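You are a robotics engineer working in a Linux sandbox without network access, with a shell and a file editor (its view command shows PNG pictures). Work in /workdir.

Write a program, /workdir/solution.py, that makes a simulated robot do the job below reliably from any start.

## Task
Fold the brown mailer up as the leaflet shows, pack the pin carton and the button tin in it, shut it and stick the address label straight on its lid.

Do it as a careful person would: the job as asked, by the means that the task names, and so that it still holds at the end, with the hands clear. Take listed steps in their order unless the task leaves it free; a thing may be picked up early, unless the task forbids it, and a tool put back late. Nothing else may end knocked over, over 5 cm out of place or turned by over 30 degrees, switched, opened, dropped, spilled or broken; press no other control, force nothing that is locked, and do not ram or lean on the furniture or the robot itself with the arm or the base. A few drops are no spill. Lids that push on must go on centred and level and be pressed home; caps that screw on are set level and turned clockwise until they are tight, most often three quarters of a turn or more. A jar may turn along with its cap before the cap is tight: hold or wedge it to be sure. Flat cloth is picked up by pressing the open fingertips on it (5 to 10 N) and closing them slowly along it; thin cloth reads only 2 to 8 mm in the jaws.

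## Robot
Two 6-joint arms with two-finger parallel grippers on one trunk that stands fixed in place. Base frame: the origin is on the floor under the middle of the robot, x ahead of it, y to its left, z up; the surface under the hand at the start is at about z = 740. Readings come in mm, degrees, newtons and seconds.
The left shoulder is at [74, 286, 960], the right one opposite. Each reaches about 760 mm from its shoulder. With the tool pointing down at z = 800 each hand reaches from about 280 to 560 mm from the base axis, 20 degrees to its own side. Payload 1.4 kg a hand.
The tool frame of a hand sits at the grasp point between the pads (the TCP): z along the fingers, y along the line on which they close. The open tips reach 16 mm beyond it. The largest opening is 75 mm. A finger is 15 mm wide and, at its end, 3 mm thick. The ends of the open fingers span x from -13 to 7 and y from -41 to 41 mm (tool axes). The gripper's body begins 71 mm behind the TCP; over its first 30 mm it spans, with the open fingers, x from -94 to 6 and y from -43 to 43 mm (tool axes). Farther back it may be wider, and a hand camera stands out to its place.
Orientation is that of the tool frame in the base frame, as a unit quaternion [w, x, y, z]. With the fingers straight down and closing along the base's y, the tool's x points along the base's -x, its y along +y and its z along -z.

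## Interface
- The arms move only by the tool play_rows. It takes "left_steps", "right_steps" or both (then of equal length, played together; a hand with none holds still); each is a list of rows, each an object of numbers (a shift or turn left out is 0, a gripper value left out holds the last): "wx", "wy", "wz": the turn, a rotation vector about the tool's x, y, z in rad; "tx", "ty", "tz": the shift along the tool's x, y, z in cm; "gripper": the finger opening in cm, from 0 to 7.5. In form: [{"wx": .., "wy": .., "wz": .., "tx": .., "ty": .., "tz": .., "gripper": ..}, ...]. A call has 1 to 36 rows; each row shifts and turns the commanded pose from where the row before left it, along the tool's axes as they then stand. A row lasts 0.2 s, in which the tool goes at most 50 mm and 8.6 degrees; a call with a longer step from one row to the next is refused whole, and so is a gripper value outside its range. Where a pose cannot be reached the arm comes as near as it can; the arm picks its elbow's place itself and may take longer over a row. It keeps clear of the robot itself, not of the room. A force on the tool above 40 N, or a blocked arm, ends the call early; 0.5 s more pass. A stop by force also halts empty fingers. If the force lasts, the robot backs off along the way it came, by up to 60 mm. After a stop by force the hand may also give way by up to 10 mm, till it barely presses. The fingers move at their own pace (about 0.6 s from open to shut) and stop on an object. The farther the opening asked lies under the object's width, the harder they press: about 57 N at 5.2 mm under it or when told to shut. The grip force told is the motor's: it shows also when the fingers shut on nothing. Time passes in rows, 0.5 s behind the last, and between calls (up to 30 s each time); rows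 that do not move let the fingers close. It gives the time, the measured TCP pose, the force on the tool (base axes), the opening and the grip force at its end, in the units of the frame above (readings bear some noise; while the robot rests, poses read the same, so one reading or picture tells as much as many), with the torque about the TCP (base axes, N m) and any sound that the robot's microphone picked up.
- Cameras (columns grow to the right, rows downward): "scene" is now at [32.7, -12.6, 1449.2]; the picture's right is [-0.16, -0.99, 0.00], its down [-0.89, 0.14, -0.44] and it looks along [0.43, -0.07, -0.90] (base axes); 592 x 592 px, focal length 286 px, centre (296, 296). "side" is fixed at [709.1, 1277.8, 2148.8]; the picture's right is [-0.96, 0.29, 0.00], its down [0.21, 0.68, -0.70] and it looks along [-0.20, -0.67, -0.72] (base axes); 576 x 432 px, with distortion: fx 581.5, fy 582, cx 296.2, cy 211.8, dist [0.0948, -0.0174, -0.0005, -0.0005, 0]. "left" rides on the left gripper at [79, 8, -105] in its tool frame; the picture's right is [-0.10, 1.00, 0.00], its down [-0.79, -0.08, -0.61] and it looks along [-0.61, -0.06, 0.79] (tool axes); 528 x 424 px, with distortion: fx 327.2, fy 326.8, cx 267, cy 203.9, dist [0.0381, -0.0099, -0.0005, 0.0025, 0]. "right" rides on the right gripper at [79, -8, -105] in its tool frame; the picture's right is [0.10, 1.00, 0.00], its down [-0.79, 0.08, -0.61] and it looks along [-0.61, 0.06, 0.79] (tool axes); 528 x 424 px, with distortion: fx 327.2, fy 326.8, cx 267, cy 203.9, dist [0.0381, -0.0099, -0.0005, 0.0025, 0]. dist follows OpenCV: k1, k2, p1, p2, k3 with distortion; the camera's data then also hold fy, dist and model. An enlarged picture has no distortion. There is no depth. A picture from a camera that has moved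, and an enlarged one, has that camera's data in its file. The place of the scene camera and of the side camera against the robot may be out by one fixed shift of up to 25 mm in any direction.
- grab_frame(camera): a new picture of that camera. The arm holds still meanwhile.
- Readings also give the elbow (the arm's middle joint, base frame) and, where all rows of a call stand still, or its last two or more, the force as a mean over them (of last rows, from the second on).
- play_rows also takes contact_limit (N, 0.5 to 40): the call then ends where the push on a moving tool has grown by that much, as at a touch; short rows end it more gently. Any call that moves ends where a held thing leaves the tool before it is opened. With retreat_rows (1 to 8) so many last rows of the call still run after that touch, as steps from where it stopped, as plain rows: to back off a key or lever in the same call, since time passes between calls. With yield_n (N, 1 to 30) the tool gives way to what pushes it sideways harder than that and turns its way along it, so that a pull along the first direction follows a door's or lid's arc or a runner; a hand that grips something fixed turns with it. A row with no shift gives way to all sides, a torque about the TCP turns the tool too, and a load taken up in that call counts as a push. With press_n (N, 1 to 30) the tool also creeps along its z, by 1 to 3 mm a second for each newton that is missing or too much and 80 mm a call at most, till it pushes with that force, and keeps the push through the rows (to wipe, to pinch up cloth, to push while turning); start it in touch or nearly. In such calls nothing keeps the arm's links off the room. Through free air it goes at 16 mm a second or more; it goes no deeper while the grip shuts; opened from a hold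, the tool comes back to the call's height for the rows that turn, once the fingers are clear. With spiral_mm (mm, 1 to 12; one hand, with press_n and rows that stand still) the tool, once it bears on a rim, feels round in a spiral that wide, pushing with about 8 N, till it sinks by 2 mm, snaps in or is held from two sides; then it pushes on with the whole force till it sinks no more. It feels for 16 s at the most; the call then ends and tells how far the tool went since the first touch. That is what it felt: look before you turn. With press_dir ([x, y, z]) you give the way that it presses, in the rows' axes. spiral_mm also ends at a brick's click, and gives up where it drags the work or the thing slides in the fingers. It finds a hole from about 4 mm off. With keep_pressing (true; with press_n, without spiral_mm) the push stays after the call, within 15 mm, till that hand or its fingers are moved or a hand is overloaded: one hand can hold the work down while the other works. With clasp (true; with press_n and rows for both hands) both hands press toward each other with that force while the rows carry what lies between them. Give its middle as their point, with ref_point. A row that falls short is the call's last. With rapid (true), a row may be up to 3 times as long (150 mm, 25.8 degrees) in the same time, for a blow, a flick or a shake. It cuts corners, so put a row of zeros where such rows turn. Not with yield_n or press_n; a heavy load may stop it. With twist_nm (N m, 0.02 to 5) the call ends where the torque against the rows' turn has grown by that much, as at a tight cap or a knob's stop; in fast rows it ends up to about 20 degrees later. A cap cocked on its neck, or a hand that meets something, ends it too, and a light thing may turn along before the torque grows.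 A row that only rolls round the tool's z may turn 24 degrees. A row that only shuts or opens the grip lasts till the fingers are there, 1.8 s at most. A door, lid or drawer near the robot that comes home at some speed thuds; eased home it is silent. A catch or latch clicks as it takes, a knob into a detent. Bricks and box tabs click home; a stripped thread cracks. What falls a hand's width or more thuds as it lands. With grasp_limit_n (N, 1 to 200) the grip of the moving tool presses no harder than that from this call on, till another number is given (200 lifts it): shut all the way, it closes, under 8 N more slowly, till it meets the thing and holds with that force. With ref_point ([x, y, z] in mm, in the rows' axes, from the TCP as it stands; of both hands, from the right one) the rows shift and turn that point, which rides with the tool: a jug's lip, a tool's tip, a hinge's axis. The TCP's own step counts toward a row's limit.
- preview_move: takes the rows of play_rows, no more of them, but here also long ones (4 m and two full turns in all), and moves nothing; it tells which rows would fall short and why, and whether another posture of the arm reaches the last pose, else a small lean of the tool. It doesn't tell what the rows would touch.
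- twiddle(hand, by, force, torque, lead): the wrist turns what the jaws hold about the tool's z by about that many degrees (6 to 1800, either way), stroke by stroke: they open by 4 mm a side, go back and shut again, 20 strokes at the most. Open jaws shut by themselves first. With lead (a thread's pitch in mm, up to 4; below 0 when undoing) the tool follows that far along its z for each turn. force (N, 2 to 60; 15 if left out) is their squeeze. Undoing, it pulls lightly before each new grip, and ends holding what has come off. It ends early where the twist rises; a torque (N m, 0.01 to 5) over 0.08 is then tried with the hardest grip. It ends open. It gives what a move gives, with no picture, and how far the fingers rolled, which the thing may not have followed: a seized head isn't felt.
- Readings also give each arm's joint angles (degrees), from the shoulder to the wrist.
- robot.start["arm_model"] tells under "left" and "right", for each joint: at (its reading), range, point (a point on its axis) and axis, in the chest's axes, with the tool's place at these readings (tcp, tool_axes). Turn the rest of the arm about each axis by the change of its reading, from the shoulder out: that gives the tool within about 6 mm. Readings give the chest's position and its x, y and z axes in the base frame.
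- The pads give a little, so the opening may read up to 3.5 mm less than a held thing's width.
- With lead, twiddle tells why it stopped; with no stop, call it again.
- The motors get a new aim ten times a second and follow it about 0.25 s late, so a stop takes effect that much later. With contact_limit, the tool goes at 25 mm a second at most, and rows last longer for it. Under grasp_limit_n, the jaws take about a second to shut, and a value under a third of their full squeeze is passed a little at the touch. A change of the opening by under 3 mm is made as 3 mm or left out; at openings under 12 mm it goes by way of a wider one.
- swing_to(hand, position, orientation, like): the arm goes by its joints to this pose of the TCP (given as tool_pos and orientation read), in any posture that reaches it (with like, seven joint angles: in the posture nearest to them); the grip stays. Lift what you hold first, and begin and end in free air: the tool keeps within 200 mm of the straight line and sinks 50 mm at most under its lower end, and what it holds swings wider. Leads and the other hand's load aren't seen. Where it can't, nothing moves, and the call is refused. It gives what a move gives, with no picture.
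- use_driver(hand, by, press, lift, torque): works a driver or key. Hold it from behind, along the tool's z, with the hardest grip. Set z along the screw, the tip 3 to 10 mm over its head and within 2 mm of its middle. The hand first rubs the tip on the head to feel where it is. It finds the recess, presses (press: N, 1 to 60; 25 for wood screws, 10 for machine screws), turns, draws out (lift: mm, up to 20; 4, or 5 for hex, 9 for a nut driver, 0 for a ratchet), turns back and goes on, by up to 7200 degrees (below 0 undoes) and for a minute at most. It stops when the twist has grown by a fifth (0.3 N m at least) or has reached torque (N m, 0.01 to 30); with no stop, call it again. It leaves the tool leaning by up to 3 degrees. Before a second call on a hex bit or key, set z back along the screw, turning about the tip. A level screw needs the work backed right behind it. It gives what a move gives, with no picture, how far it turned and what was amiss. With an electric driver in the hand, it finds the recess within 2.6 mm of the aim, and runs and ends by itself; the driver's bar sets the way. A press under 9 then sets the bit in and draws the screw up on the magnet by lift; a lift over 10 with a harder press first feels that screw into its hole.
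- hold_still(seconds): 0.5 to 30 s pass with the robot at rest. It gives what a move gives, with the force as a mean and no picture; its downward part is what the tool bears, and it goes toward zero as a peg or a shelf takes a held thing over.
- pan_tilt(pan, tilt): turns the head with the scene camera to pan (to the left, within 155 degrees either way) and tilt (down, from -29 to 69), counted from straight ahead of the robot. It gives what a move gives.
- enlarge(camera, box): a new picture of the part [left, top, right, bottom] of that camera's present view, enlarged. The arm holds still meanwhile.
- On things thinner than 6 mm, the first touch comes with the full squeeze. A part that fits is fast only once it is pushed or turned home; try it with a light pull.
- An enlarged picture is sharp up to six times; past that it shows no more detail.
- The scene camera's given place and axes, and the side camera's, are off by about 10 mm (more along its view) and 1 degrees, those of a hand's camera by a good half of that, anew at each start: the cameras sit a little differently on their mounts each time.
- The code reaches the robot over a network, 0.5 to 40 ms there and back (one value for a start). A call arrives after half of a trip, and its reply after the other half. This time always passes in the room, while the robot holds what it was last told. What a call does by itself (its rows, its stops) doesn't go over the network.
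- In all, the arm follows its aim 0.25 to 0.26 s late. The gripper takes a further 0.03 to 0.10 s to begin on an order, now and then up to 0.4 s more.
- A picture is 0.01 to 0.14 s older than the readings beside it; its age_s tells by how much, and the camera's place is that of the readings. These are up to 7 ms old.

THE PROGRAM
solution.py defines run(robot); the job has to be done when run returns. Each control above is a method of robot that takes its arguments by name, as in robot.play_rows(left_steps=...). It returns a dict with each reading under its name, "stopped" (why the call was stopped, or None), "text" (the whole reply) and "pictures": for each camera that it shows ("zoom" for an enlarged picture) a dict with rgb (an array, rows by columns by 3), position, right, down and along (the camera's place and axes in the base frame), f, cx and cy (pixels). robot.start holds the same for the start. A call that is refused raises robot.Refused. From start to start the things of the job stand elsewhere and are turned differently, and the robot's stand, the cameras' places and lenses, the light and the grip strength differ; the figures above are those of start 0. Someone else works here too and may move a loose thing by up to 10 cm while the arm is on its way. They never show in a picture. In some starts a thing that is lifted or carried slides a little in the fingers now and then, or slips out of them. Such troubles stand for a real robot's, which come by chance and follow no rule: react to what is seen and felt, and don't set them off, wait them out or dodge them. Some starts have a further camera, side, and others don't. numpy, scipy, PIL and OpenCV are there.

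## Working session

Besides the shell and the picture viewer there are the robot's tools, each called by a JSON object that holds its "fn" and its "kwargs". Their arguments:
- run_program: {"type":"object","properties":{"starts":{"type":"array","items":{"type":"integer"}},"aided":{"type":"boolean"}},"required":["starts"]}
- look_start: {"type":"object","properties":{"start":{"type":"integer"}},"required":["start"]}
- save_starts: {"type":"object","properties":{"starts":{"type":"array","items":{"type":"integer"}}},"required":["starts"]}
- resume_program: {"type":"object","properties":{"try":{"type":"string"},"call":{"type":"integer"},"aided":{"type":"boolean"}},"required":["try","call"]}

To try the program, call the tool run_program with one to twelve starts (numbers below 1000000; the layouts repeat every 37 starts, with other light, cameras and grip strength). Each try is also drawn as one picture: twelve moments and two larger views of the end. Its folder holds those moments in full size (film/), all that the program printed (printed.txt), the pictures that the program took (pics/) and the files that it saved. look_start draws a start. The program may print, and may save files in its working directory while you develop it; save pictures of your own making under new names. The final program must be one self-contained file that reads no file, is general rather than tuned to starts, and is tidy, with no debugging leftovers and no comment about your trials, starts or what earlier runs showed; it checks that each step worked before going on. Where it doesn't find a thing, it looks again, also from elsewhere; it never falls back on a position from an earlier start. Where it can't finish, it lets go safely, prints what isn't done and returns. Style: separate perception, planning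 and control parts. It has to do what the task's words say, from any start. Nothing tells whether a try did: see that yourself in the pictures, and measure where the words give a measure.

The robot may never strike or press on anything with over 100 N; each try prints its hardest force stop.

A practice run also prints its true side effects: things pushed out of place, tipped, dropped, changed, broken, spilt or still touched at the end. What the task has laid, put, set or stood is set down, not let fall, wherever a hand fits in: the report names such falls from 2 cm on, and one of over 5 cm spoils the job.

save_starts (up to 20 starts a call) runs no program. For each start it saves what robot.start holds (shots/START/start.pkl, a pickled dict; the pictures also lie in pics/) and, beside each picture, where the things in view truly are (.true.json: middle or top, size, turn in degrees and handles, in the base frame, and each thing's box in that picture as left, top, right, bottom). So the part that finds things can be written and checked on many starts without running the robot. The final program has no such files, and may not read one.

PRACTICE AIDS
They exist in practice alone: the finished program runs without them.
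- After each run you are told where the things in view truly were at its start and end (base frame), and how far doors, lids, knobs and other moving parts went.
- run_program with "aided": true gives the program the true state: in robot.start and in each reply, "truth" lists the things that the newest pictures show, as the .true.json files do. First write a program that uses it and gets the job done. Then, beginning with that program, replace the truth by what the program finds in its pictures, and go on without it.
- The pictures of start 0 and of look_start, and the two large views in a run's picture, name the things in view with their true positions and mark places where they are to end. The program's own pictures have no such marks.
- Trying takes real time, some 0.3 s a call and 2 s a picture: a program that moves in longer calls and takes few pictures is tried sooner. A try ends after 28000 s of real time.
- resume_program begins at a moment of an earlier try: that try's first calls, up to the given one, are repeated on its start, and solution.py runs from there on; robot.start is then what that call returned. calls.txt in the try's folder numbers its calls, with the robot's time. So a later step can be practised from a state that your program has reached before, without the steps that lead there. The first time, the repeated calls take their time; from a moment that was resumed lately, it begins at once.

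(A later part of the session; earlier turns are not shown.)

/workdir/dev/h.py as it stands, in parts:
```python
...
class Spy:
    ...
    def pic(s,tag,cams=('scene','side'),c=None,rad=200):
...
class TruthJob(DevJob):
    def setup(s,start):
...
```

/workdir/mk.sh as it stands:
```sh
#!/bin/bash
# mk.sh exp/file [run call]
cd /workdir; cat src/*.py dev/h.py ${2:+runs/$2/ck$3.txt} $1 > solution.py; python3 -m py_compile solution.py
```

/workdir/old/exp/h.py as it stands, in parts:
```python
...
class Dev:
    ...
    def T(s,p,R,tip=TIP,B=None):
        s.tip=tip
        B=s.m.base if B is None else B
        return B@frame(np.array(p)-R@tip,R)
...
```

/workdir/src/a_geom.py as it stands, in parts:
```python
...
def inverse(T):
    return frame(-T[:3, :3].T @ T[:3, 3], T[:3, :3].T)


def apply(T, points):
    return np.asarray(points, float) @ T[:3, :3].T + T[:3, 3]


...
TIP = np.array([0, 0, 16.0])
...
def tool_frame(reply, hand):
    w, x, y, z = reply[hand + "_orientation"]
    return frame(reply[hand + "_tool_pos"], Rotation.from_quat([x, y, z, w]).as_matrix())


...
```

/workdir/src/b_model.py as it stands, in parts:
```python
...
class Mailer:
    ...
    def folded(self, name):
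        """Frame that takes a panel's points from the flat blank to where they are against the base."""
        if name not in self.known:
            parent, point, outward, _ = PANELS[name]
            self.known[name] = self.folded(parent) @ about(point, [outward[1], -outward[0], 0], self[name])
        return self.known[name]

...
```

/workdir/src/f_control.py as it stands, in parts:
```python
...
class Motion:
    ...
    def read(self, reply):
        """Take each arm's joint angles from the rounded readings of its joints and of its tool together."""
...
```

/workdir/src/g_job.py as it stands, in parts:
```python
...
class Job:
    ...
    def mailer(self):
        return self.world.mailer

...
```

```bash
cd /workdir && cat src/e_strokes.py
```

```text
# =========================================================================== planning: the strokes

RAISED = 20  # degrees from which on a finger gets under a flap
# Where along its crease, and how far out, a flat flap has a free edge.
EDGES = {"front": list(product((-65, -35, 35, 65), [57.6])), "back": [(-102, 55.5), (102, 55.5)],
         **dict.fromkeys(("innerL", "innerR"), list(product((-42, 0, 42), [57.1])))}
# Where along its crease and how far out a raised flap can be pinched, with the hand's heading and pitch.
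EAR_GRIPS = [(x, 38, heading, pitch) for x, heading in ((-124, 0), (124, 180)) for pitch in (46, 50, 53)]
GRIPS = {"front": list(product((-55, 0, 55), [32], (0, 180), (0, 25, 45))) + EAR_GRIPS, "back": EAR_GRIPS,
         "lid": list(product((-112, 112), [62], (0, 180), (0, 20, 40, 55))),
         **dict.fromkeys(("innerL", "innerR"), list(product([0], [32], (0, 180), (0, 25, 45))))}


def sprung_back(degrees):
    """What a crease keeps of a fold at which it was held for some seconds."""
    return max(0, 0.62 * (degrees - 14))


def lowest_corner(pitch, y=0.0):
    """Point of a fingertip that touches first."""
    return TIP + [np.clip(pitch, -6.5, 6.5), y, 0]


def over_flap(degrees, radius, x=0.0):
    """Point of a crease's frame that lies on the flap when it is folded that far."""
    return np.array([x, radius * cosd(degrees), radius * sind(degrees)])


def presses(mailer, force=10):
    """Ways to hold the mailer down with two spread fingertips."""
    spots = [(x, 0) for x in (0, -45, 45, -125, 125, -170, 170, -198, 198)] + [(0, 150), (0, -70), (0, 80)]
    flat = [Prism(np.eye(4), HULLS[name], CARD) for name in PANELS if mailer.lies_flat(name)]
    strokes = []
    for (x, y), heading, pitch in product(spots, range(0, 360, 30), (8, 20, 28, 36)):
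        R, tip, opening = attitude(heading, pitch), lowest_corner(pitch), 50 if abs(x) == 45 else 70
        tips = np.array([x, y, 0]) + np.outer([-1, 1], R[:, 1]) * (opening / 2 + 7)
        if np.min([solid.distance(tips) for solid in flat], 0).max() <= 0:
            def at(z, back=0):
                return tool_at(np.array([x, y, z]) - back * R[:, 2], R, tip)
            above, on = Step(at(25, 50), opening, 25), Step(at(1), opening, 5)
            strokes.append(Stroke([above, Step(at(8), opening, 25), on, on._replace(force=-force * EZ, foot=tip)],
                                  [on, Step(at(12), opening, 8), above], tips, (), -np.hypot(x, y) / 30))
    return roomy(strokes, mailer, 6)


def side_grips(mailer):
    """Ways to hold the mailer by a finished side wall."""
    strokes = []
    for (letter, x), heading, pitch in product((("L", -89.9), ("R", 89.9)), (90, -90), (0, 15, 28, 40)):
        if mailer["inner" + letter] + mailer["top" + letter] > 170:
            R = attitude(heading, pitch)
            above, on = (tool_at(np.array([x, -10, 34]) - back * R[:, 2], R) for back in (85, 0))
            strokes.append(Stroke([Step(above, 36), Step(on, 36), Step(on, 0, squeeze=25),
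                                   Step(on, 0, squeeze=25, force=-8 * EZ)],
                                  [Step(on, 0, squeeze=25), Step(on, 36), Step(above, 36)], (), side_panels(letter), 10))
    return roomy(strokes, mailer)


def with_holds(mailer, strokes, within=250):
    """The strokes, and the ways in which the other hand can hold the mailer without meeting what they fold."""
    shapes = {step.shape for stroke in strokes[:1] for step in stroke.steps if step.shape}
    moved = [solid for shape in shapes for name, solid in zip(PANELS, shape.solids)
             if not np.allclose(shape.folded(name), mailer.folded(name))]
    options = side_grips(mailer) + presses(mailer, 15)
    held = [hold.work[-1] for hold in options]
    room = clearance(Arm.hand_balls(np.array([step.pose for step in held]), [step.opening for step in held]), moved)
    holds = [hold for hold, each in zip(options, room) if each > 8 and abs(hold.poses[2, 0, 3]) < within]
    return strokes if holds else [], holds


def handles(mailer, names=GRIPS):
    """Ways to take the mailer by a wall that is off the table."""
    strokes = side_grips(mailer)
    for name in names:
        if mailer[name] > RAISED and mailer.lies_flat(PANELS[name][0]):
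            strokes += pinch_folds(mailer, name, {max(mailer[name], 60), 90}, wait=0)
    return strokes


def lifts(mailer, name, tops=(58, 50, 42, 34)):
    """Ways to raise a low flap: one fingertip stands at its crease, the other takes its edge, and the hand rolls."""
    C, now = mailer.crease(name), max(mailer[name], 0)
    if name == "back":
        tops = [min(68, 74 - now)]  # with a low back wall the lid's weight would tip the mailer
    strokes = []
    for (x, length), heading, pitch, top in product(EDGES[name], (0, 180), (0, 10, 18), tops):
        span, inner = length * cosd(now) + 2, -cosd(heading) / 2
        if name == "back" and x * inner > 0:
            x += np.sign(x) * 0.6 * now  # a finger widens upward, and must not meet the lid

        def at(roll, z, opening, y=-3):
            R = turn(EX, roll) @ attitude(heading, pitch)
            return C @ tool_at(np.array([x, y, z]), R, lowest_corner(pitch, inner * opening))

        def rolled(roll, press, squeeze, wait=0, share=1):
            return Step(at(roll, 1.4, span), span - 12, 6, wait, squeeze, -press * C[:3, :3] @ [0, 0.1, 1],
                        lowest_corner(pitch, inner * span * share), shape=mailer.but(**{name: now + roll + 3}))
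        wide, loose, kept = span + 9, min(75, span + 16), mailer.but(**{name: sprung_back(now + top + 4)})
        work = [Step(at(-2.8, 60, wide, -6), wide), Step(at(-2.8, 6, wide, -6), wide, 20, exact=True),
                Step(at(-2.8, 1, wide, -6), wide, 3), rolled(-2.8, 26, 14, 0, 0.7)._replace(opening=wide),
                rolled(-2.8, 26, 14, 0.6, 0.7), rolled(min(top - 5, 28), 26, 14), rolled((top + min(top, 28)) / 2, 22, 8),
                rolled(top, 28 - top / 5, 8, 7)]
        rest = max(0, kept[name] - now - 3)
        leave = [rolled(rest, 12, 8), rolled(rest, 4, 200, 0.6)._replace(opening=loose, pose=at(rest, 1.4, loose)),
                 Step(at(rest, 25, loose), loose, 8, shape=kept), Step(at(0, 75, loose), loose, 20, shape=kept)]
        strokes.append(Stroke(work, leave, apply(C, [x, -3, 0]), hanging_on(name), top - pitch / 2))
    return roomy(strokes, mailer)


def gripped(mailer, name):
    """The mailer once a flap is between shut fingers, which cannot lie as low as the flap can."""
    return mailer.but(**{name: mailer[name] + max(0, 33 - mailer.slope(name))})


def pinches(mailer, name, course, way_back, wait=0, press=0, merit=0):
    """Ways to take a flap by its faces and to lead the mailer through the shapes of a course and of the way back."""
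    first = gripped(mailer, name)
    under = 57 * sind(first[name] - mailer[name]) + np.interp(first.slope(name), [33, 70], [7, 12]) + 2 * abs(mailer["heel"])
    nearest = ((under + 3) * cosd(first.slope(name)) + 1 - first.crease(name)[2, 3]) / sind(first.slope(name))
    reach = 90 if any(abs(mailer[each]) > 15 for each in hanging_on(name)[1:] if "ear" in each) else 140
    strokes = []
    for x, radius, heading, pitch in (grip for grip in GRIPS[name] if abs(grip[0]) < reach):
        radius = max(radius, nearest + 7 * sind(pitch))

        def at(shape, opening, back=0, **options):
            angle = shape[name]
            R = turn(EX, angle - 90) @ attitude(heading, pitch)
            spot = over_flap(angle, radius, x) + over_flap(angle + 90, max(0, opening / 2 - under)) - back * R[:, 2]
            return Step(shape.crease(name) @ tool_at(spot, R), opening, shape=shape, **options)
        work = [at(first, under + 16, 70)._replace(shape=mailer), at(first, under + 16, exact=True), at(first, 0, wait=0.2)]
        work += [at(shape, 0, force=-press * EZ if press else None) for shape in course]
        work[-1] = work[-1]._replace(wait=wait)
        if course[-1]["heel"]:
            work[-1] = work[-1]._replace(foot=apply(inverse(work[-1].pose), [93.3 * np.sign(course[-1]["heel"]), -54, 0]))
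        leave = [at(shape, 0) for shape in way_back]
        leave += [leave[-1]._replace(opening=26, wait=0.2), leave[-1]._replace(opening=30, pose=leave[-1].pose @ frame(-70 * EZ))]
        strokes.append(Stroke(work, leave, (), hanging_on(name), merit))
    return roomy(strokes, mailer)


def pinch_folds(mailer, name, tops, wait=8):
    """Ways to fold a pinched flap on, and to hold it there while the crease takes its set."""
    first, strokes = gripped(mailer, name), []
    for top in tops:
        folded, kept = mailer.but(**{name: top}), mailer.but(**{name: max(first[name], sprung_back(top))})
        strokes += pinches(mailer, name, first.towards(folded, 8), folded.towards(kept, 4), wait, merit=-top / 4)
    return strokes


def wall_nudges(mailer, name):
    """Ways to lean a wall in until its ears stand on the base."""
    if name == "front":
        return pinches(mailer, name, [mailer.but(front=95)], [mailer.but(front=88)], 2)
    leaning = mailer.but(back=90, lid=mailer["lid"] + 9, tuck=mailer["tuck"] + 3)
    return pushes(mailer, "tuck", mailer.towards(leaning, 3), leaning.towards(mailer.but(back=82), 2), [(-30, 34), (30, 34)], 3)


def front_holds(mailer, held):
    """Ways to hold the mailer in a shape by its front wall."""
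    return pinches(mailer, "front", mailer.towards(held, 2), [mailer.but(front=max(mailer["front"], 86))], press=5)


def side_lifts(mailer, letter):
    """Ways to draw an outer wall up by its inner wall, which the other hand tips off the table."""
    outer, inner, far = "outer" + letter, "inner" + letter, "outer" + "LR".replace(letter, "")
    held = mailer.but(front=91, heel=8 if letter == "L" else -8, **{far: max(mailer[far], 8)})
    up, kept = (held.but(**{outer: angle, inner: 10}) for angle in (90, sprung_back(90)))
    strokes = pinches(held, inner, gripped(held, inner).towards(up, 8), up.towards(kept, 3), 3)
    return strokes, front_holds(mailer, held)


def pushes(mailer, name, course, way_back, spots, wait):
    """Ways to push a flap through a course with the shut fingertips, at one of the spots (along its crease, out)."""
    shapes, top = [mailer] + course + way_back, len(course)
    creases, angles = np.array([shape.crease(name) for shape in shapes]), np.array([shape[name] for shape in shapes])
    normals = np.array([C[:3, :3] @ over_flap(angle + 90, 1) for C, angle in zip(creases, angles)])
    rests = [max(angles[0], sprung_back(angle)) for angle in np.maximum.accumulate(angles)]
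    torques = CREASE_SPRING * crease_length(name) * np.maximum(angles - rests, 0)
    shares, strokes = (angles - angles[0]) / (angles[top] - angles[0]), []
    for heading, lean, swing, twist in product(range(0, 360, 24), (25, 40, 55), (0, 35), range(0, 360, 40)):
        R = turn(creases[0, :3, 0], swing * shares) @ attitude(heading, lean) @ turn(EZ, twist)
        facing = np.einsum("nij,ni->nj", R, normals)
        for rank, (x, radius) in enumerate(spots if facing[0, 2] > -0.4 and facing[top, 2] > 0 else ()):
            def at(i, off=0, rise=0, **options):
                off += CARD / 2 + np.abs(facing[i]) @ [6.5, 3, 0]
                spot = apply(creases[i], over_flap(angles[i], radius, x)) - off * normals[i] + rise * (EZ - R[i, :, 2]) / 2
                return Step(tool_at(spot, R[i]), 0, force=normals[i] * torques[i] / radius, shape=shapes[i], **options)
            work = [at(0, 20, 70), at(0, 20)] + [at(i) for i in range(top)] + [at(top, wait=wait)]
            leave = [at(i) for i in range(top + 1, len(shapes) - 1)] + [at(-1, 7), at(-1, 9, 70)]
            strokes.append(Stroke(work, leave, (), [name], -swing / 10 - 10 * rank))
    return roomy(strokes, mailer, 6)


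def ear_pushes(mailer, name, top):
    """An ear is best pushed low down, where that does not bend its wall back."""
    folded, kept = mailer.but(**{name: top}), mailer.but(**{name: sprung_back(top) - 12})
    spots = [(height * np.sign(mailer.crease(name)[2, 0]), 37) for height in (-12, 4)]
    return pushes(mailer, name, mailer.towards(folded, 6), folded.towards(kept, 3), spots, 6)


def roll_overs(mailer, letter):
    """Ways to roll a raised side over the ears and to squeeze it home, while the other hand keeps the front upright.

    The leading fingertip rides on the inner wall; the trailing one comes down outside the outer wall.
    """
    holds, mailer = front_holds(mailer, mailer.but(front=91)), mailer.but(front=91)
    side, (outer, top, inner) = 1 if letter == "R" else -1, side_panels(letter)[:3]
    curl = mailer[top] + mailer[inner]

    def riding(upright, curled, roll, off=CARD / 2):
        more = max(0, curled - curl)
        bend = min(90, mailer[top] + 0.7 * more)
        shape = mailer.but(**{outer: upright, top: bend, inner: curl + more - bend})
        x, _, z = apply(shape.folded(inner), [side * 196, 0, -off]) * [side, 1, 1]
        opening = (4 - (x - 93.3) * sind(upright) + z * cosd(upright)) / sind(upright + roll)
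        return x, z, roll, np.clip(opening, 45, 70), shape

    way = [riding(mailer[outer], 0, 40, 60), riding(mailer[outer], 0, 40, 18), riding(mailer[outer] + 8, curl + 22, 40),
           riding(75, curl + 22, 40), riding(90, curl + 28, 38), riding(90, max(80, curl + 28), 33),
           riding(90, max(115, curl + 28), 20)]
    way += [(x, z, 0, opening, mailer.but(**{outer: 90, top: 90, inner: angle}))
            for x, z, opening, angle in ((62, 26, 35, 52), (63, 8, 33, 66), (84, 8, 10, 90))]
    strokes = []
    for pitch in (26, 34, 42):
        def at(x, z, roll, opening, shape, **options):
            R = attitude(90, pitch, side * roll)
            tip = lowest_corner(pitch, side * opening / 2)
            return Step(tool_at(np.array([side * x, -4, z]), R, tip), opening, shape=shape, **options)
        work = [at(*row) for row in way[:2]] + [at(*row, pace=8) for row in way[2:]]
        work.append(work[-1]._replace(opening=0, wait=1.5))
        leave = [at(75, z, 0, 30, way[-1][-1]) for z in (10, 110)]
        strokes.append(Stroke(work, leave, (), side_panels(letter)))
    return roomy(strokes, mailer), holds
```

```bash
cd /workdir && cat src/f_control.py src/g_job.py dev/h.py exp/t8.py
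```

```text
# =========================================================================== control: moving the arms

def eased(count):
    """Where, counted in rows of full pace, a move of so many rows is after each row if it starts and ends softly."""
    speeds = np.r_[0.2, 0.55, np.ones(max(0, count - 1)), 0.6, 0.28, 0.08]
    return np.cumsum(speeds) / speeds.sum() * count


class Motion:
    """Plays joint paths as rows, allowing for the joints' friction, and keeps the arms' state up to date."""

    DRAG = np.radians([0.05, 0.18, 0.15, 0.48, 0.52, 0.5])
    GIVE = np.radians([0.19, 0.2, 0.16, 5, 5, 6.4]) / 1000  # how far each joint yields to a torque of 1 N mm

    def __init__(self, robot):
        self.robot = robot
        self.arms = [Arm(robot.start, hand) for hand in HANDS]
        self.command = {hand: tool_frame(robot.start, hand) for hand in HANDS}
        self.asked = {arm.hand: arm.opening for arm in self.arms}
        self.lead = {hand: np.zeros(6) for hand in HANDS}
        self.reply = robot.start

    def read(self, reply):
        """Take each arm's joint angles from the rounded readings of its joints and of its tool together."""
        self.reply = reply
        for arm in self.arms:
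            rough, told = np.radians(reply[arm.hand + "_joint angles"])[JOINTS], tool_frame(reply, arm.hand)
            T, points, axes = linkage(rough, arm.side)
            J = np.vstack([np.cross(axes, T[:3, 3] - points).T / 80, axes.T, np.eye(6)])
            miss = np.r_[(told[:3, 3] - T[:3, 3]) / 80, rotvec(told[:3, :3] @ T[:3, :3].T), np.zeros(6)]
            q = rough + np.linalg.lstsq(J, miss, rcond=None)[0]
            arm.way = np.clip(arm.way + (q - arm.q) / np.radians(0.2), -1, 1)
            arm.q, arm.opening = q, reply[arm.hand + "_gripper_width"]

    def rebase(self, arm):
        """After a stop the robot's command lies where the tool is."""
        hand = arm.hand
        self.command[hand], self.lead[hand] = tool_frame(self.reply, hand), np.zeros(6)
        self.asked[hand], arm.aim = None, arm.q.copy()

    def trim(self, arm, share):
        """Put a share of a free arm's miss down to the robot's command lying elsewhere than thought."""
        told, aimed = linkage(np.array([arm.q, arm.aim]), arm.side)[0]
        command, twist = self.command[arm.hand], rotvec(told @ inverse(aimed))
        self.command[arm.hand] = frame(command[:3, 3] + share * (told - aimed)[:3, 3],
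                                       rot(share * twist / 2) @ command[:3, :3])

    def row(self, arm, q, opening):
        hand, limit = arm.hand, np.radians(0.3)
        self.lead[hand] = np.clip(self.lead[hand] + 2 * (q - arm.aim), -self.DRAG, self.DRAG)
        goal = linkage(np.clip(q + self.lead[hand], LOW + limit, HIGH - limit), arm.side)[0]
        far, angle = gap(self.command[hand], goal)
        goal = blend(self.command[hand], goal, 1 / max(1, far / 49, angle / 8.4))
        step = inverse(self.command[hand]) @ goal
        self.command[hand], arm.aim = goal, np.array(q)
        row = dict(zip(("wx", "wy", "wz", "tx", "ty", "tz"), map(float, np.r_[rotvec(step), step[:3, 3] / 10])))
        if opening is not None and opening != self.asked[hand]:
            self.asked[hand] = opening
            row["gripper"] = float(np.clip(opening / 10, 0, 7.5))
        return row

    def play(self, arm, track, **options):
        """Play a track of (joint readings, opening); False if the robot stopped early."""
        size = int(np.ceil(len(track) / np.ceil(len(track) / 36)))
        for first in range(0, len(track), size):
            rows = [self.row(arm, *row) for row in track[first:first + size]]
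            self.read(self.robot.play_rows(**{arm.hand + "_steps": rows}, **options))
            if self.reply["stopped"] or any(words in self.reply["text"] for words in ("now the measured", "out of reach")):
                self.rebase(arm)
                return False
        return True

    def glide(self, arm, rows, openings, wait=0, **options):
        """Play rows of joint readings with a soft start and end; the fingers move by 4 mm or more at a time."""
        opening = arm.opening if self.asked[arm.hand] is None else self.asked[arm.hand]
        table = np.vstack([np.r_[arm.aim, opening], np.c_[rows, np.broadcast_to(openings, len(rows))]])
        track, last = [], table[-1, -1]
        for *q, wanted in np.transpose([np.interp(eased(len(rows)), range(len(table)), column) for column in table.T]):
            if abs(wanted - opening) >= 4 or abs(wanted - last) < 0.01:
                opening = last if abs(wanted - last) < 4 else wanted
            track.append((q, opening))
        return self.play(arm, track + track[-1:] * round(wait / 0.2), **options)

    def settle(self, arm, within=0.9):
        """Correct the command of an arm that stands in free air until its tool is where it was sent."""
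        for _ in range(3):
            far, angle = gap(arm.aimed, arm.pose)
            if far < within and angle < 0.8:
                return
            self.trim(arm, 0.9)
            self.lead[arm.hand] = np.clip(self.lead[arm.hand] + (arm.aim - arm.q) / 2, -self.DRAG, self.DRAG)
            self.play(arm, [(arm.aim, None)] * 2)

    def loaded(self, arm, step, base):
        """The pose to aim at for the tool to stay at a step's pose and to exert its force there."""
        pose = base @ step.pose
        if step.force is None:
            return pose
        q = arm.reach(pose)[0]
        T, points, axes = linkage(q, arm.side)
        return arm.pose_at(q + self.GIVE * (np.cross(axes, apply(T, step.foot) - points) @ base[:3, :3] @ step.force))

    def follow(self, arm, steps, base):
        """Take a hand through steps that are given against base; False if the robot stopped early."""
        poses, openings = [arm.aimed], [arm.opening if self.asked[arm.hand] is None else self.asked[arm.hand]]
        for step, following in zip(steps, steps[1:] + [None]):
            if arm.reach(base @ step.pose)[1] < -3:
                raise Trouble(f"the {arm.hand} arm cannot reach")
            part = between(poses[-1], self.loaded(arm, step, base), step.pace, 6)
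            poses += list(part)
            openings += list(np.linspace(openings[-1], step.opening, len(part) + 1)[1:])
            if following and following.squeeze == step.squeeze and not (step.wait or step.exact):
                continue
            if not self.glide(arm, arm.reach(np.array(poses[1:]))[0], openings[1:], step.wait, grasp_limit_n=step.squeeze):
                return False
            if step.exact:
                self.settle(arm)
            poses, openings = poses[-1:], openings[-1:]
        return True


# =========================================================================== control: the job

class Job:
    """Does the steps one after the other, and looks after each whether it has worked."""

    def __init__(self, robot):
        self.motion = Motion(robot)
        self.arms = self.motion.arms
        self.world = World()
        self.planner = Planner(self.world, self.arms)

    @property
    def mailer(self):
        return self.world.mailer

    def travel(self, arm, goal, opening, load=None):
        """Take an arm through free air to the joint readings goal."""
        for _ in range(3):
            if np.abs(goal - arm.aim).max() < 1e-3:
                return
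            narrow = min(opening, arm.opening)
            rows = self.planner.path(arm, goal, narrow, load)
            if self.motion.glide(arm, np.vstack([rows, goal]), [narrow] * len(rows) + [opening]):
                return self.motion.trim(arm, 0.7)
        raise Trouble(f"the {arm.hand} arm is blocked")

    def park(self, arm):
        self.travel(arm, self.planner.parked(arm), 75)

    def approach(self, arm, stroke, base):
        first = stroke.work[0]
        self.travel(arm, arm.reach(base @ first.pose)[0], first.opening)

    def leave(self, arm, stroke, base):
        for first in (0, len(stroke.leave) // 2, -1):
            if self.motion.follow(arm, stroke.leave[first:], base):
                return

    def perform(self, plan):
        """Do a stroke, with the other hand holding the mailer or out of the way."""
        base = self.mailer.base
        if plan.hold:
            self.park(plan.arm)
            self.approach(plan.helper, plan.hold, base)
            self.motion.follow(plan.helper, plan.hold.work[1:], base)
            self.world.mailer = plan.hold.work[-1].shape or self.mailer
        else:
            self.park(self.planner.other(plan.arm))
        self.approach(plan.arm, plan.stroke, base)
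        self.motion.follow(plan.arm, plan.stroke.work[1:], base)
        self.leave(plan.arm, plan.stroke, base)
        self.world.mailer = plan.stroke.leave[-1].shape or self.mailer
        if plan.hold:
            self.park(plan.arm)
            self.leave(plan.helper, plan.hold, base)

    def achieve(self, what, done, ways, tries=4):
        """Repeat the strokes that ways gives until done says so, sliding the mailer to where they can be made."""
        slides = 0
        while not done():
            if tries == 0 or slides > 12:
                raise Trouble(what + " did not work")
            strokes, holds = ways()
            plan = self.planner.here(strokes, holds)
            if plan:
                tries -= 1
                self.perform(plan)
            else:
                slides += 1
                drag = self.planner.shift(strokes, holds)
                if not drag:
                    raise Trouble("there is no room on the table for " + what)
                plan, place = drag
                self.perform(plan)
                self.world.mailer = self.mailer.but(place)
            self.look()

    def raise_walls(self):
        for name in ("front", "back"):
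            self.achieve(f"lifting the {name} wall", lambda: self.mailer[name] > RAISED,
                         lambda: (lifts(self.mailer, name), ()), 6)
        for name, top in (("back", 147), ("front", 144)):
            self.achieve(f"folding the {name} wall", lambda: self.mailer[name] > 74,
                         lambda: (pinch_folds(self.mailer, name, [top]), ()))

    def turn_ears(self):
        for name in ("back_earR", "front_earR", "back_earL", "front_earL"):
            self.achieve("turning an ear in", lambda: self.mailer[name] > 68,
                         lambda: with_holds(self.mailer, ear_pushes(self.mailer, name, 145)))

    def close_side(self, letter):
        def total():
            return sum(self.mailer[name + letter] for name in ("outer", "top", "inner"))
        self.achieve("lifting a side", lambda: total() > 11,
                     lambda: (lifts(self.mailer, "inner" + letter, (22, 27, 32, 37)), ()), 6)
        self.achieve("rolling a side over", lambda: total() > 258,
                     lambda: with_holds(self.mailer, roll_overs(self.mailer, letter)))

# ---- dev harness
import pickle,time,re,base64,zlib,io
np.set_printoptions(suppress=True,linewidth=200,precision=1,legacy="1.25")
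CAL={1:([0.07,-0.01,0.36,3.23,0.05,-3.15,-0.43,0.37,0.23,6.5,1.9,3.8,26.9,-3.3,-2.],[0.01,-0.08,0.41,-1.35,-0.31,3.97,0.36,-0.06,0.21,-3.8,6.7,-0.1,9.3,-6.3,-0.1]),
9:([-0.15,0.01,-0.08,-1.3,-0.35,-0.18,0.01,0.24,0.24,-1.8,-2.9,-1.9,8.,-1.4,-0.5],[-0.79,-0.17,0.67,-0.85,-2.54,0.03,-0.2,-0.32,-0.17,-3.2,0.5,8.5,13.6,-4.9,-0.6]),
28:([0.46,0.14,-0.11,-2.08,-0.43,1.72,0.28,-0.09,-0.14,0.1,-2.5,1.3,7.5,4.9,0.8],[-0.04,-0.21,0.01,1.6,0.8,-2.35,-0.62,0.2,-0.08,5.2,-1.,-1.2,19.,2.5,-3.8])}
NM={'front wall':'front','back wall':'back','lid':'lid','tuck flap':'tuck'}
for a,b in (('left','L'),('right','R')):
    NM.update({a+' outer wall':'outer'+b,a+' wall top':'top'+b,a+' inner wall':'inner'+b,a+' back ear':'back_ear'+b,a+' front ear':'front_ear'+b,a+' lid wing':'wing'+b})
def sh(f): return ' '.join(f"{k.replace('front_ear','fe').replace('back_ear','be').replace('outer','o').replace('inner','i').replace('top','t').replace('wing','w')}={v:.0f}" for k,v in f.items() if abs(v)>1.5)
class Spy:
    def __init__(s,r): s.r=r; s.start=r.start; s.n=0; s.tr={}; s.ang={}; s.note(r.start); s.ims=[]; s.cams={}; s.t=0
    def note(s,r):
        s.seen={}; s.t=r.get('time_s',getattr(s,'t',0))
        for t in r.get('truth',[]):
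            s.tr[t['name']]=t
            if t['name'][13:] in NM: s.seen[NM[t['name'][13:]]]=t['now']
        s.ang.update(s.seen)
    def __getattr__(s,k):
        def f(**kw):
            s.n+=1; r=getattr(s.r,k)(**kw); s.note(r)
            if k=='play_rows':
                ex=[l for l in r['text'].split('\n') if l and not re.match(r'(left_|right_|time_s|chest|head|left joints|right joints|truth|stops so far)',l)]
                if ex: print('   !',s.n,str(ex)[:230])
            return r
        return f
    def mailer(s):
        b=s.tr['brown mailer']; return Mailer([*b['centre'][:2],b['yaw']],**s.ang)
    def pic(s,tag,cams=('scene','side'),c=None,rad=200):
        c=apply(s.mailer().base,[0,20,50]) if c is None else c
        for cam in cams:
            if cam in HANDS: im=s.grab_frame(camera=cam)['pictures'][cam]['rgb']
            else:
                if cam not in s.cams:
                    try: s.cams[cam]=s.grab_frame(camera=cam)['pictures'][cam]
                    except Exception: s.cams[cam]=None
                p=s.cams[cam]
                if p is None: continue
                d=c-p['position'];z=d@p['along'];u=d@p['right']/z*p['f']+p['cx'];v=d@p['down']/z*p['f']+p['cy'];w=rad/z*p['f']
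                im=s.enlarge(camera=cam,box=[int(u-w),int(v-w*.75),int(u+w),int(v+w*.75)])['pictures']['zoom']['rgb']
            im=cv2.cvtColor(im,cv2.COLOR_RGB2BGR);h=im.shape[0];k=min(h,int(im.shape[1]*.75));im=cv2.resize(im[(h-k)//2:(h+k)//2],(400,300),interpolation=cv2.INTER_AREA)
            cv2.putText(im,tag,(3,14),0,.5,(0,255,255),1);s.ims.append(im)
    def done(s):
        if s.ims:
            n=min(4,len(s.ims))
            ims=s.ims+[0*s.ims[0]]*(-len(s.ims)%n);cv2.imwrite('m.png',np.vstack([np.hstack(ims[i:i+n]) for i in range(0,len(ims),n)]))
class P_(pickle.Pickler):
    def persistent_id(s,o):
        if isinstance(o,Spy): return 'spy'
        if isinstance(o,type) and globals().get(o.__name__) is o and o.__module__==__name__: return o.__name__
class U_(pickle.Unpickler):
    def persistent_load(s,k): return s.spy if k=='spy' else globals()[k]
SUM=[]; QLOG=[]
def say(*a): print(*a); SUM.append(' '.join(map(str,a)))
STATE=None; VERBOSE=False; PICS=None
def stepwise(mo,spy):
    f=Motion.follow
    def follow(self,arm,steps,base,**kw):
        if not VERBOSE or len(steps)>30: return f(self,arm,steps,base,**kw)
        for st in steps:
            old=dict(spy.ang); ok=f(self,arm,[st],base,**kw); r=self.reply; m=spy.mailer(); iB=inverse(m.base)
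            print(f"    {spy.n} {arm.hand[0]} tip={apply(iB@arm.pose,TIP).round()} e={(iB[:3,:3]@(apply(arm.pose,TIP)-apply(arm.aimed,TIP))).round()} F={(iB[:3,:3]@r[arm.hand+'_ft_force']).round()} w={arm.opening:.0f}/{r[arm.hand+'_finger_force']:.0f} B={apply(inverse(base),m.base[:3,3])[:2].round()},{wrap(m.place[2]-bearing(base[:3,0])):.0f},{spy.tr['brown mailer']['tilt']}",sh({k:v for k,v in spy.seen.items() if abs(v-old.get(k,0))>1}))
            if PICS and len(steps)>3: spy.pic(str(spy.n),PICS,rad=150)
            if not ok: return False
        return True
    Motion.follow=follow
class DevJob(Job):
    def save(s,tag=''):
        b=io.BytesIO(); r=s.motion.reply; s.motion.reply={k:v for k,v in r.items() if k!='pictures'}
        P_(b).dump((s.__dict__,s.spy.n,s.spy.tr,s.spy.ang)); open(f'ck{s.spy.n}.txt','w').write('STATE='+repr(base64.b64encode(zlib.compress(b.getvalue())))+'\n')
    def perform(s,plan,*a,**k):
        T=plan.stroke.poses[0]; print(f"  do {plan.arm.hand} z={T[:3,2].round(1)} at={T[:3,3].round()} n={len(plan.stroke.steps)}",'hold '+str(plan.hold.poses[2][:3,3].round()) if plan.hold else '',f'cpu={time.process_time():.0f}')
        return Job.perform(s,plan,*a,**k)
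class TruthJob(DevJob):
    def setup(s,start):
        for a,c in zip(s.arms,CAL[start]):
            a.offsets=np.radians(c[:6]); a.mount_error=np.r_[np.radians(c[6:9]),c[9:12]]; a.shift=np.array(c[12:]); a.LEAN=small_frame(np.radians([-.12,-.8,-.12,0,0,0]))
        tr=s.spy.tr; W=s.world
        for n in ('pin carton','button tin'):
            t=tr[n]; W.things[n]=Prism(level_frame([*t['centre'][:2],t['yaw']],748.5),rectangle(*t['size'][:2]),17)
        t=tr['address label']; W.things['feeder']=Prism(level_frame([*t['centre'][:2],t['yaw']],777.5)@frame([0,28,0]),rectangle(120,143),75)
        W.things['leaflet']=Prism(frame([790,30,880]),rectangle(60,420),280)
        W.edge=np.array([1,0,-320.]); W.mailer=s.spy.mailer()
    def look(s):
        for _ in range(1): s.spy.grab_frame(camera='scene')
        s.world.mailer=s.spy.mailer(); say(f"#{s.spy.n} t={s.spy.t:.0f}",s.mailer.place,sh(s.mailer.folds),'TILT' if s.spy.tr['brown mailer']['tilt']>3 else ''); s.save()
        if s.spy.tr['brown mailer']['tilt']>8: raise Trouble('tilted')
def run(robot):
    spy=Spy(robot); job=JOB(spy); job.spy=spy; t0=time.time(); stepwise(job.motion,spy)
    if STATE:
        u=U_(io.BytesIO(zlib.decompress(base64.b64decode(STATE)))); u.spy=spy
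        d,spy.n,tr,ang=u.load(); job.__dict__.update(d); spy.tr={**tr,**spy.tr}; spy.ang={**ang,**spy.ang}
    try: main(job,spy)
    except Exception:
        import traceback; print(traceback.format_exc()[-400:] if 'Trouble' not in traceback.format_exc()[-100:] else traceback.format_exc()[-80:])
    spy.done(); print('real',round(time.time()-t0),'cpu',round(time.process_time()))
def once(j,ways):
    n=[0]; p=j.perform
    def done():
        return n[0]>0
    def perform(plan):
        p(plan)
        if plan.stroke in S[0]: n[0]+=1
    S=[None]
    def w():
        s,h=ways(); S[0]=s; return s,h
    j.perform=perform; sv=j.save
    def save():
        del j.perform,j.save; sv(); j.perform=perform; j.save=save
    j.save=save
    try: j.achieve('x',done,w)
    finally: del j.perform,j.save
JOB=TruthJob
def main(j,spy):
    global VERBOSE
    j.look()
    VERBOSE=True
    once(j,lambda:roll_overs(j.mailer,'R')); spy.pic('f')
```

```bash
cd /workdir && ./mk.sh exp/t8.py 061_start28 225 && echo ok
```

```text
ok
```

{"fn": "resume_program", "kwargs": {"try": "061_start28", "call": 225, "aided": true}}

```text
start 28: the program ran to its end; ended at 769 s after 31 calls; force stops 0; side effects: none; picture: runs/064_start28/film.png
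truly, at the start (base frame, mm): brown mailer middle [403.0, -1.0, 741.0], turned -98.0 degrees; pin carton middle [676.0, 223.0, 748.0], turned -140.0 degrees; brown mailer inside top [406.0, -2.0, 743.0], turned -98.0 degrees; button tin middle [388.0, 336.0, 748.0], turned 18.0 degrees; address label middle [608.0, -337.0, 815.0], turned -78.0 degrees; brown mailer right front ear middle [307.0, -103.0, 741.0], turned to -0.0 degrees (shut 90.0, open 0.0); brown mailer left front ear middle [337.0, 122.0, 741.0], turned to -0.0 degrees (shut 90.0, open 0.0); brown mailer right outer wall middle [386.0, -123.0, 741.0], turned to -0.0 degrees (shut 90.0, open 0.0); brown mailer left wall top middle [423.0, 152.0, 741.0], turned to 0.0 degrees (shut 90.0, open 0.0); brown mailer left inner wall middle [427.0, 184.0, 741.0], turned to 0.0 degrees (shut 90.0, open 0.0); brown mailer left outer wall middle [419.0, 120.0, 741.0], turned to -0.0 degrees (shut 90.0, open 0.0); brown mailer right wall top middle [382.0, -155.0, 741.0], turned to 0.0 degrees (shut 90.0, open 0.0); brown mailer front wall middle [321.0, 10.0, 741.0], turned to -0.0 degrees (shut 90.0, open 0.0); brown mailer right inner wall middle [378.0, -186.0, 741.0], turned to 0.0 degrees (shut 90.0, open 0.0); brown mailer right back ear middle [468.0, -125.0, 741.0], turned to 0.0 degrees (shut 90.0, open 0.0); brown mailer left back ear middle [498.0, 101.0, 741.0], turned to 0.0 degrees (shut 90.0, open 0.0)
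truly, at the end (base frame, mm): brown mailer middle [401.0, 1.0, 741.0], turned -85.0 degrees; pin carton middle [676.0, 223.0, 748.0], turned -140.0 degrees; brown mailer inside top [405.0, 1.0, 743.0], turned -85.0 degrees; button tin middle [388.0, 336.0, 748.0], turned 18.0 degrees; address label middle [608.0, -337.0, 815.0], turned -78.0 degrees; brown mailer left front ear middle [360.0, 88.0, 771.0], turned to 88.3 degrees (shut 90.0, open 0.0); brown mailer front wall middle [345.0, -4.0, 770.0], turned to 84.2 degrees (shut 90.0, open 0.0); brown mailer left back ear middle [426.0, 96.0, 771.0], turned to 82.5 degrees (shut 90.0, open 0.0); brown mailer left outer wall middle [390.0, 123.0, 742.0], turned to 0.5 degrees (shut 90.0, open 0.0); brown mailer left lid wing middle [456.0, 109.0, 852.0], turned to -0.0 degrees (shut 90.0, open 0.0); brown mailer lid middle [465.0, 7.0, 851.0], turned to 1.0 degrees (shut 90.0, open 0.0); brown mailer back wall middle [458.0, 6.0, 771.0], turned to 84.1 degrees (shut 90.0, open 0.0); brown mailer left wall top middle [388.0, 155.0, 742.0], turned to 1.0 degrees (shut 90.0, open 0.0); brown mailer left inner wall middle [386.0, 179.0, 762.0], turned to 42.7 degrees (shut 90.0, open 0.0); brown mailer right front ear middle [376.0, -94.0, 771.0], turned to 84.3 degrees (shut 90.0, open 0.0); brown mailer tuck flap middle [472.0, 7.0, 929.0], turned to 0.0 degrees (shut 90.0, open 0.0)
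truly, parts that move: brown mailer right front ear turns from 90 (shut) to 0 (open) degrees: -0 at the start, -0 to 90 on the way, 84.3 at the end; brown mailer left front ear turns from 90 (shut) to 0 (open) degrees: -0 at the start, -0 to 88.5 on the way, 88.3 at the end; brown mailer right outer wall turns from 90 (shut) to 0 (open) degrees: -0 at the start, -0 to 90.4 on the way, 51.6 at the end; brown mailer left wall top turns from 90 (shut) to 0 (open) degrees: 0 at the start, 0 to 1 on the way, 1 at the end; brown mailer left inner wall turns from 90 (shut) to 0 (open) degrees: 0 at the start, 0 to 42.7 on the way, 42.7 at the end; brown mailer left outer wall turns from 90 (shut) to 0 (open) degrees: -0 at the start, -0 to 6.2 on the way, 0.5 at the end; brown mailer right wall top turns from 90 (shut) to 0 (open) degrees: 0 at the start, 0 to 92.6 on the way, 49.9 at the end; brown mailer front wall turns from 90 (shut) to 0 (open) degrees: -0 at the start, -0 to 90.8 on the way, 84.2 at the end
#226 t=0 [403.  -1. -86.] front=84 back=85 oR=44 beR=83 feR=84 iL=43 beL=82 feL=88 
  do right z=[-0.6  0.4 -0.7] at=[237.  -5.  31.] n=13 hold [-11. -59.  43.] cpu=1
    231 l tip=[  2. -53.  34.] e=[2. 3. 2.] F=[-2. -3.  0.] w=28/0 B=[0. 0.],0,0 
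    232 l tip=[ -2. -58.  32.] e=[-0.  2. -0.] F=[-1.  2.  0.] w=2/55 B=[0. 2.],1,0 back=84
    233 l tip=[ -2. -56.  31.] e=[10.  7.  9.] F=[-2. -3.  5.] w=2/54 B=[0. 1.],1,0 front=87
    234 l tip=[ -2. -54.  31.] e=[10.  6.  8.] F=[-1. -2.  3.] w=2/55 B=[0. 1.],1,0 front=90 feR=86
    236 r tip=[199.  -1.  48.] e=[ 2.  0. -1.] F=[ 1.  4. -3.] w=45/0 B=[0. 0.],1,0 
    237 r tip=[162.  -2.  75.] e=[ 2. -1. -2.] F=[-0.  0. -4.] w=45/0 B=[0. 0.],1,0 oR=62 feR=88
    238 r tip=[125.  -2.  87.] e=[ 3. -2. -1.] F=[ 2.  1. -3.] w=45/0 B=[0. 0.],1,0 tR=3 oR=83 feR=89 beR=88
    239 r tip=[96. -1. 85.] e=[ 4. -1. -1.] F=[ 3. -4.  1.] w=45/0 B=[0. 0.],1,0 iR=12 tR=15 oR=90 beR=90
    240 r tip=[76.  0. 59.] e=[-0. -0.  2.] F=[ 1. -0.  3.] w=56/0 B=[-1.  0.],1,0 tR=62
    241 r tip=[74.  4. 44.] e=[-3.  3.  5.] F=[ 2. -5.  3.] w=49/0 B=[-1.  0.],1,0 tR=83 iR=22
    242 r tip=[77.  5. 33.] e=[-4.  5.  4.] F=[ 1. -3.  3.] w=35/1 B=[-1.  0.],1,0 iR=48 tR=90
    243 r tip=[79.  5. 14.] e=[-2.  5.  3.] F=[ 3. -3.  2.] w=32/1 B=[-1.  0.],1,0 iR=62 tR=93
    244 r tip=[90.  3. 14.] e=[-1.  5.  3.] F=[-1.  3.  0.] w=10/5 B=[-2.  0.],2,0 iR=109 tR=69
    245 r tip=[91.  4. 14.] e=[0. 5. 3.] F=[-2.  0.  3.] w=9/34 B=[-2.  0.],2,0 
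    246 r tip=[92. -1. 13.] e=[ 0.  1. -0.] F=[-2.  2. -3.] w=30/0 B=[-2.  0.],2,0 
    247 r tip=[ 93.  -1. 113.] e=[0. 1. 1.] F=[-0.  0. -4.] w=30/0 B=[-2.  0.],2,0 
    249 l tip=[ -2. -55.  31.] e=[-2. -1. -1.] F=[-0.  0.  0.] w=2/55 B=[-1. -2.],1,0 front=86 feR=84 iR=64 oR=52 beR=83 tR=50
    250 l tip=[  1. -55.  32.] e=[-0. -0.  0.] F=[-1.  1. -2.] w=26/0 B=[-2. -2.],1,0 front=84
    251 l tip=[-48. -57.  81.] e=[ 0. -0. -1.] F=[ 2.  1. -2.] w=30/0 B=[-2. -2.],1,0 
#252 t=769 [401.   1. -85.] front=84 back=84 oR=52 tR=50 iR=64 beR=83 feR=84 iL=43 beL=82 feL=88 
real 92 cpu 1
```

```bash
cd /workdir && cat > exp/t9.py <<'EOF'
JOB=TruthJob
def main(j,spy):
    j.setup(28); mo=j.motion; arm=j.arms[1]
    def rep(tag,r):
        mo.read(r); m=spy.mailer(); iB=inverse(m.base)
        tab=apply(m.folded('innerR'),[218.3,0,0])
        print(tag,spy.n,'tip',apply(iB@arm.pose,TIP),'F',(iB[:3,:3]@r['right_ft_force']).round(),f"w={arm.opening:.1f}/{r['right_finger_force']:.0f}",[spy.ang.get(k) for k in ('outerR','topR','innerR','front_earR','back_earR','front','back')],'tab',tab)
    def mv(d,n=2,g=None,**kw):
        R=tool_frame(mo.reply,'right')[:3,:3]; t=R.T@np.array(d,float)/10/n
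        rows=[dict(tx=t[0],ty=t[1],tz=t[2],**({} if g is None else dict(gripper=g))) for _ in range(n)]
        return spy.play_rows(right_steps=rows,**kw)
    rep('0',mv([0,0,0]))
    spy.pic('a',('right','left'))
    for i in range(3): rep('dn',mv([0,0,-5]))
    rep('soft',mv([0,0,0],3,g=0,grasp_limit_n=8))
    for i in range(3): rep('dn',mv([0,0,-4]))
    spy.pic('b',('right','left'))
    rep('open',mv([0,0,10],3,g=3))
    rep('up',mv([0,0,100],8))
EOF
./mk.sh exp/t9.py
```

```text
(no output)
```

{"fn": "resume_program", "kwargs": {"try": "064_start28", "call": 245, "aided": true}}

```text
start 28: the program ran to its end; ended at 765 s after 14 calls; force stops 1, the hardest at 44 N; side effects: pc box front is still touched; picture: runs/065_start28/film.png
truly, at the start (base frame, mm): brown mailer middle [403.0, -1.0, 741.0], turned -98.0 degrees; pin carton middle [676.0, 223.0, 748.0], turned -140.0 degrees; brown mailer inside top [406.0, -2.0, 743.0], turned -98.0 degrees; button tin middle [388.0, 336.0, 748.0], turned 18.0 degrees; address label middle [608.0, -337.0, 815.0], turned -78.0 degrees; brown mailer right front ear middle [307.0, -103.0, 741.0], turned to -0.0 degrees (shut 90.0, open 0.0); brown mailer left front ear middle [337.0, 122.0, 741.0], turned to -0.0 degrees (shut 90.0, open 0.0); brown mailer right outer wall middle [386.0, -123.0, 741.0], turned to -0.0 degrees (shut 90.0, open 0.0); brown mailer left wall top middle [423.0, 152.0, 741.0], turned to 0.0 degrees (shut 90.0, open 0.0); brown mailer left inner wall middle [427.0, 184.0, 741.0], turned to 0.0 degrees (shut 90.0, open 0.0); brown mailer left outer wall middle [419.0, 120.0, 741.0], turned to -0.0 degrees (shut 90.0, open 0.0); brown mailer right wall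 top middle [382.0, -155.0, 741.0], turned to 0.0 degrees (shut 90.0, open 0.0); brown mailer front wall middle [321.0, 10.0, 741.0], turned to -0.0 degrees (shut 90.0, open 0.0); brown mailer right inner wall middle [378.0, -186.0, 741.0], turned to 0.0 degrees (shut 90.0, open 0.0); brown mailer right back ear middle [468.0, -125.0, 741.0], turned to 0.0 degrees (shut 90.0, open 0.0); brown mailer left back ear middle [498.0, 101.0, 741.0], turned to 0.0 degrees (shut 90.0, open 0.0)
truly, at the end (base frame, mm): brown mailer middle [403.0, 1.0, 742.0], turned -85.0 degrees; pin carton middle [676.0, 223.0, 748.0], turned -140.0 degrees; brown mailer inside top [407.0, 1.0, 743.0], turned -85.0 degrees; button tin middle [388.0, 336.0, 748.0], turned 18.0 degrees; address label middle [608.0, -337.0, 815.0], turned -78.0 degrees; brown mailer front wall middle [350.0, -4.0, 770.0], turned to 90.8 degrees (shut 90.0, open 0.0); brown mailer right wall top middle [412.0, -89.0, 800.0], turned to 75.3 degrees (shut 90.0, open 0.0); brown mailer right lid wing middle [477.0, -96.0, 852.0], turned to -0.3 degrees (shut 90.0, open 0.0); brown mailer left front ear middle [365.0, 88.0, 769.0], turned to 88.3 degrees (shut 90.0, open 0.0); brown mailer right inner wall middle [412.0, -85.0, 773.0], turned to 103.7 degrees (shut 90.0, open 0.0); brown mailer right outer wall middle [412.0, -92.0, 771.0], turned to 89.7 degrees (shut 90.0, open 0.0); brown mailer right front ear middle [382.0, -92.0, 769.0], turned to 89.5 degrees (shut 90.0, open 0.0); brown mailer right back ear middle [445.0, -86.0, 771.0], turned to 89.5 degrees (shut 90.0, open 0.0); brown mailer back wall middle [460.0, 6.0, 771.0], turned to 84.6 degrees (shut 90.0, open 0.0); brown mailer lid middle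 [467.0, 7.0, 852.0], turned to 1.1 degrees (shut 90.0, open 0.0); brown mailer left back ear middle [428.0, 96.0, 771.0], turned to 82.5 degrees (shut 90.0, open 0.0)
truly, parts that move: brown mailer right front ear turns from 90 (shut) to 0 (open) degrees: -0 at the start, -0 to 90 on the way, 89.5 at the end; brown mailer left front ear turns from 90 (shut) to 0 (open) degrees: -0 at the start, -0 to 88.3 on the way, 88.3 at the end; brown mailer right outer wall turns from 90 (shut) to 0 (open) degrees: -0 at the start, -0 to 90.4 on the way, 89.7 at the end; brown mailer left wall top turns from 90 (shut) to 0 (open) degrees: 0 at the start, 0 to 1 on the way, 1 at the end; brown mailer left inner wall turns from 90 (shut) to 0 (open) degrees: 0 at the start, 0 to 42.7 on the way, 42.7 at the end; brown mailer left outer wall turns from 90 (shut) to 0 (open) degrees: -0 at the start, -0 to 0.6 on the way, 0.5 at the end; brown mailer right wall top turns from 90 (shut) to 0 (open) degrees: 0 at the start, 0 to 92.6 on the way, 75.3 at the end; brown mailer front wall turns from 90 (shut) to 0 (open) degrees: -0 at the start, -0 to 90.8 on the way, 90.8 at the end
0 1 tip [91.4  4.1 14.2] F [-2.  1.  1.] w=8.6/34 [90.0, 70.1, 110.0, 89.5, 89.5, 90.7, 84.6] tab [86.9  0.   0. ]
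dn 4 tip [91.2  3.5 13.4] F [-1.  1.  9.] w=8.6/34 [90.0, 70.0, 110.1, 89.5, 89.5, 90.7, 84.6] tab [86.9  0.   0.1]
dn 5 tip [91.3  3.2 12. ] F [ 3. -6. 22.] w=8.6/34 [90.0, 70.1, 110.0, 89.5, 89.5, 90.7, 84.6] tab [86.9  0.   0. ]
dn 6 tip [92.1  2.1  8.9] F [ 2. -7. 29.] w=8.6/34 [90.0, 70.5, 109.6, 89.5, 89.5, 90.6, 84.6] tab [86.9  0.   0. ]
soft 7 tip [92.1  2.2  9. ] F [ 3. -7. 30.] w=8.6/35 [90.0, 70.9, 109.2, 89.5, 89.5, 90.6, 84.6] tab [86.9  0.  -0. ]
dn 8 tip [92.7  1.5  6.9] F [  4. -11.  35.] w=8.6/34 [90.3, 71.5, 108.7, 89.8, 89.8, 90.6, 84.6] tab [87.   0.  -0.1]
   ! 9 ['stopped in row 2 (right hand): the force on the tool passed its limit at 44 N (the readings are from after the stop); the commanded pose is now the measured one']
dn 9 tip [92.2  3.9 11.3] F [ 2. -7. 15.] w=8.6/34 [90.3, 75.1, 105.2, 89.8, 89.8, 90.7, 84.6] tab [87.   0.  -0.6]
dn 10 tip [92.2  3.9 10.6] F [  3. -10.  28.] w=8.6/35 [90.3, 75.3, 105.0, 89.8, 89.8, 90.7, 84.6] tab [86.9  0.  -0.6]
open 13 tip [92.9  2.8 10.1] F [-1.  3. -2.] w=29.7/0 [89.7, 75.3, 103.7, 89.5, 89.5, 90.8, 84.6] tab [85.6  0.  -0.5]
up 14 tip [ 92.3   4.8 109. ] F [-1. -1. -3.] w=29.7/0 [89.7, 75.3, 103.7, 89.5, 89.5, 90.8, 84.6] tab [85.6  0.  -0.5]
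real 24 cpu 1
```

```bash
cd /workdir && tail -12 runs/065_start28/calls.txt | cut -c1-300; ls runs/065_start28 runs/065_start28/pics | head -30
```

```text
248 755.0 s grab_frame
249 756.0 s play_rows
250 756.9 s play_rows
251 757.8 s play_rows
252 758.9 s play_rows
253 759.8 s play_rows
254 760.8 s play_rows
255 761.7 s play_rows
256 761.7 s grab_frame
257 761.7 s grab_frame
258 762.8 s play_rows
259 764.9 s play_rows
runs/065_start28:
calls.txt
film
film.png
m.png
pics
printed.txt
solution.py

runs/065_start28/pics:
303_right.json
303_right.png
304_left.json
304_left.png
312_right.json
312_right.png
313_left.json
313_left.png
```

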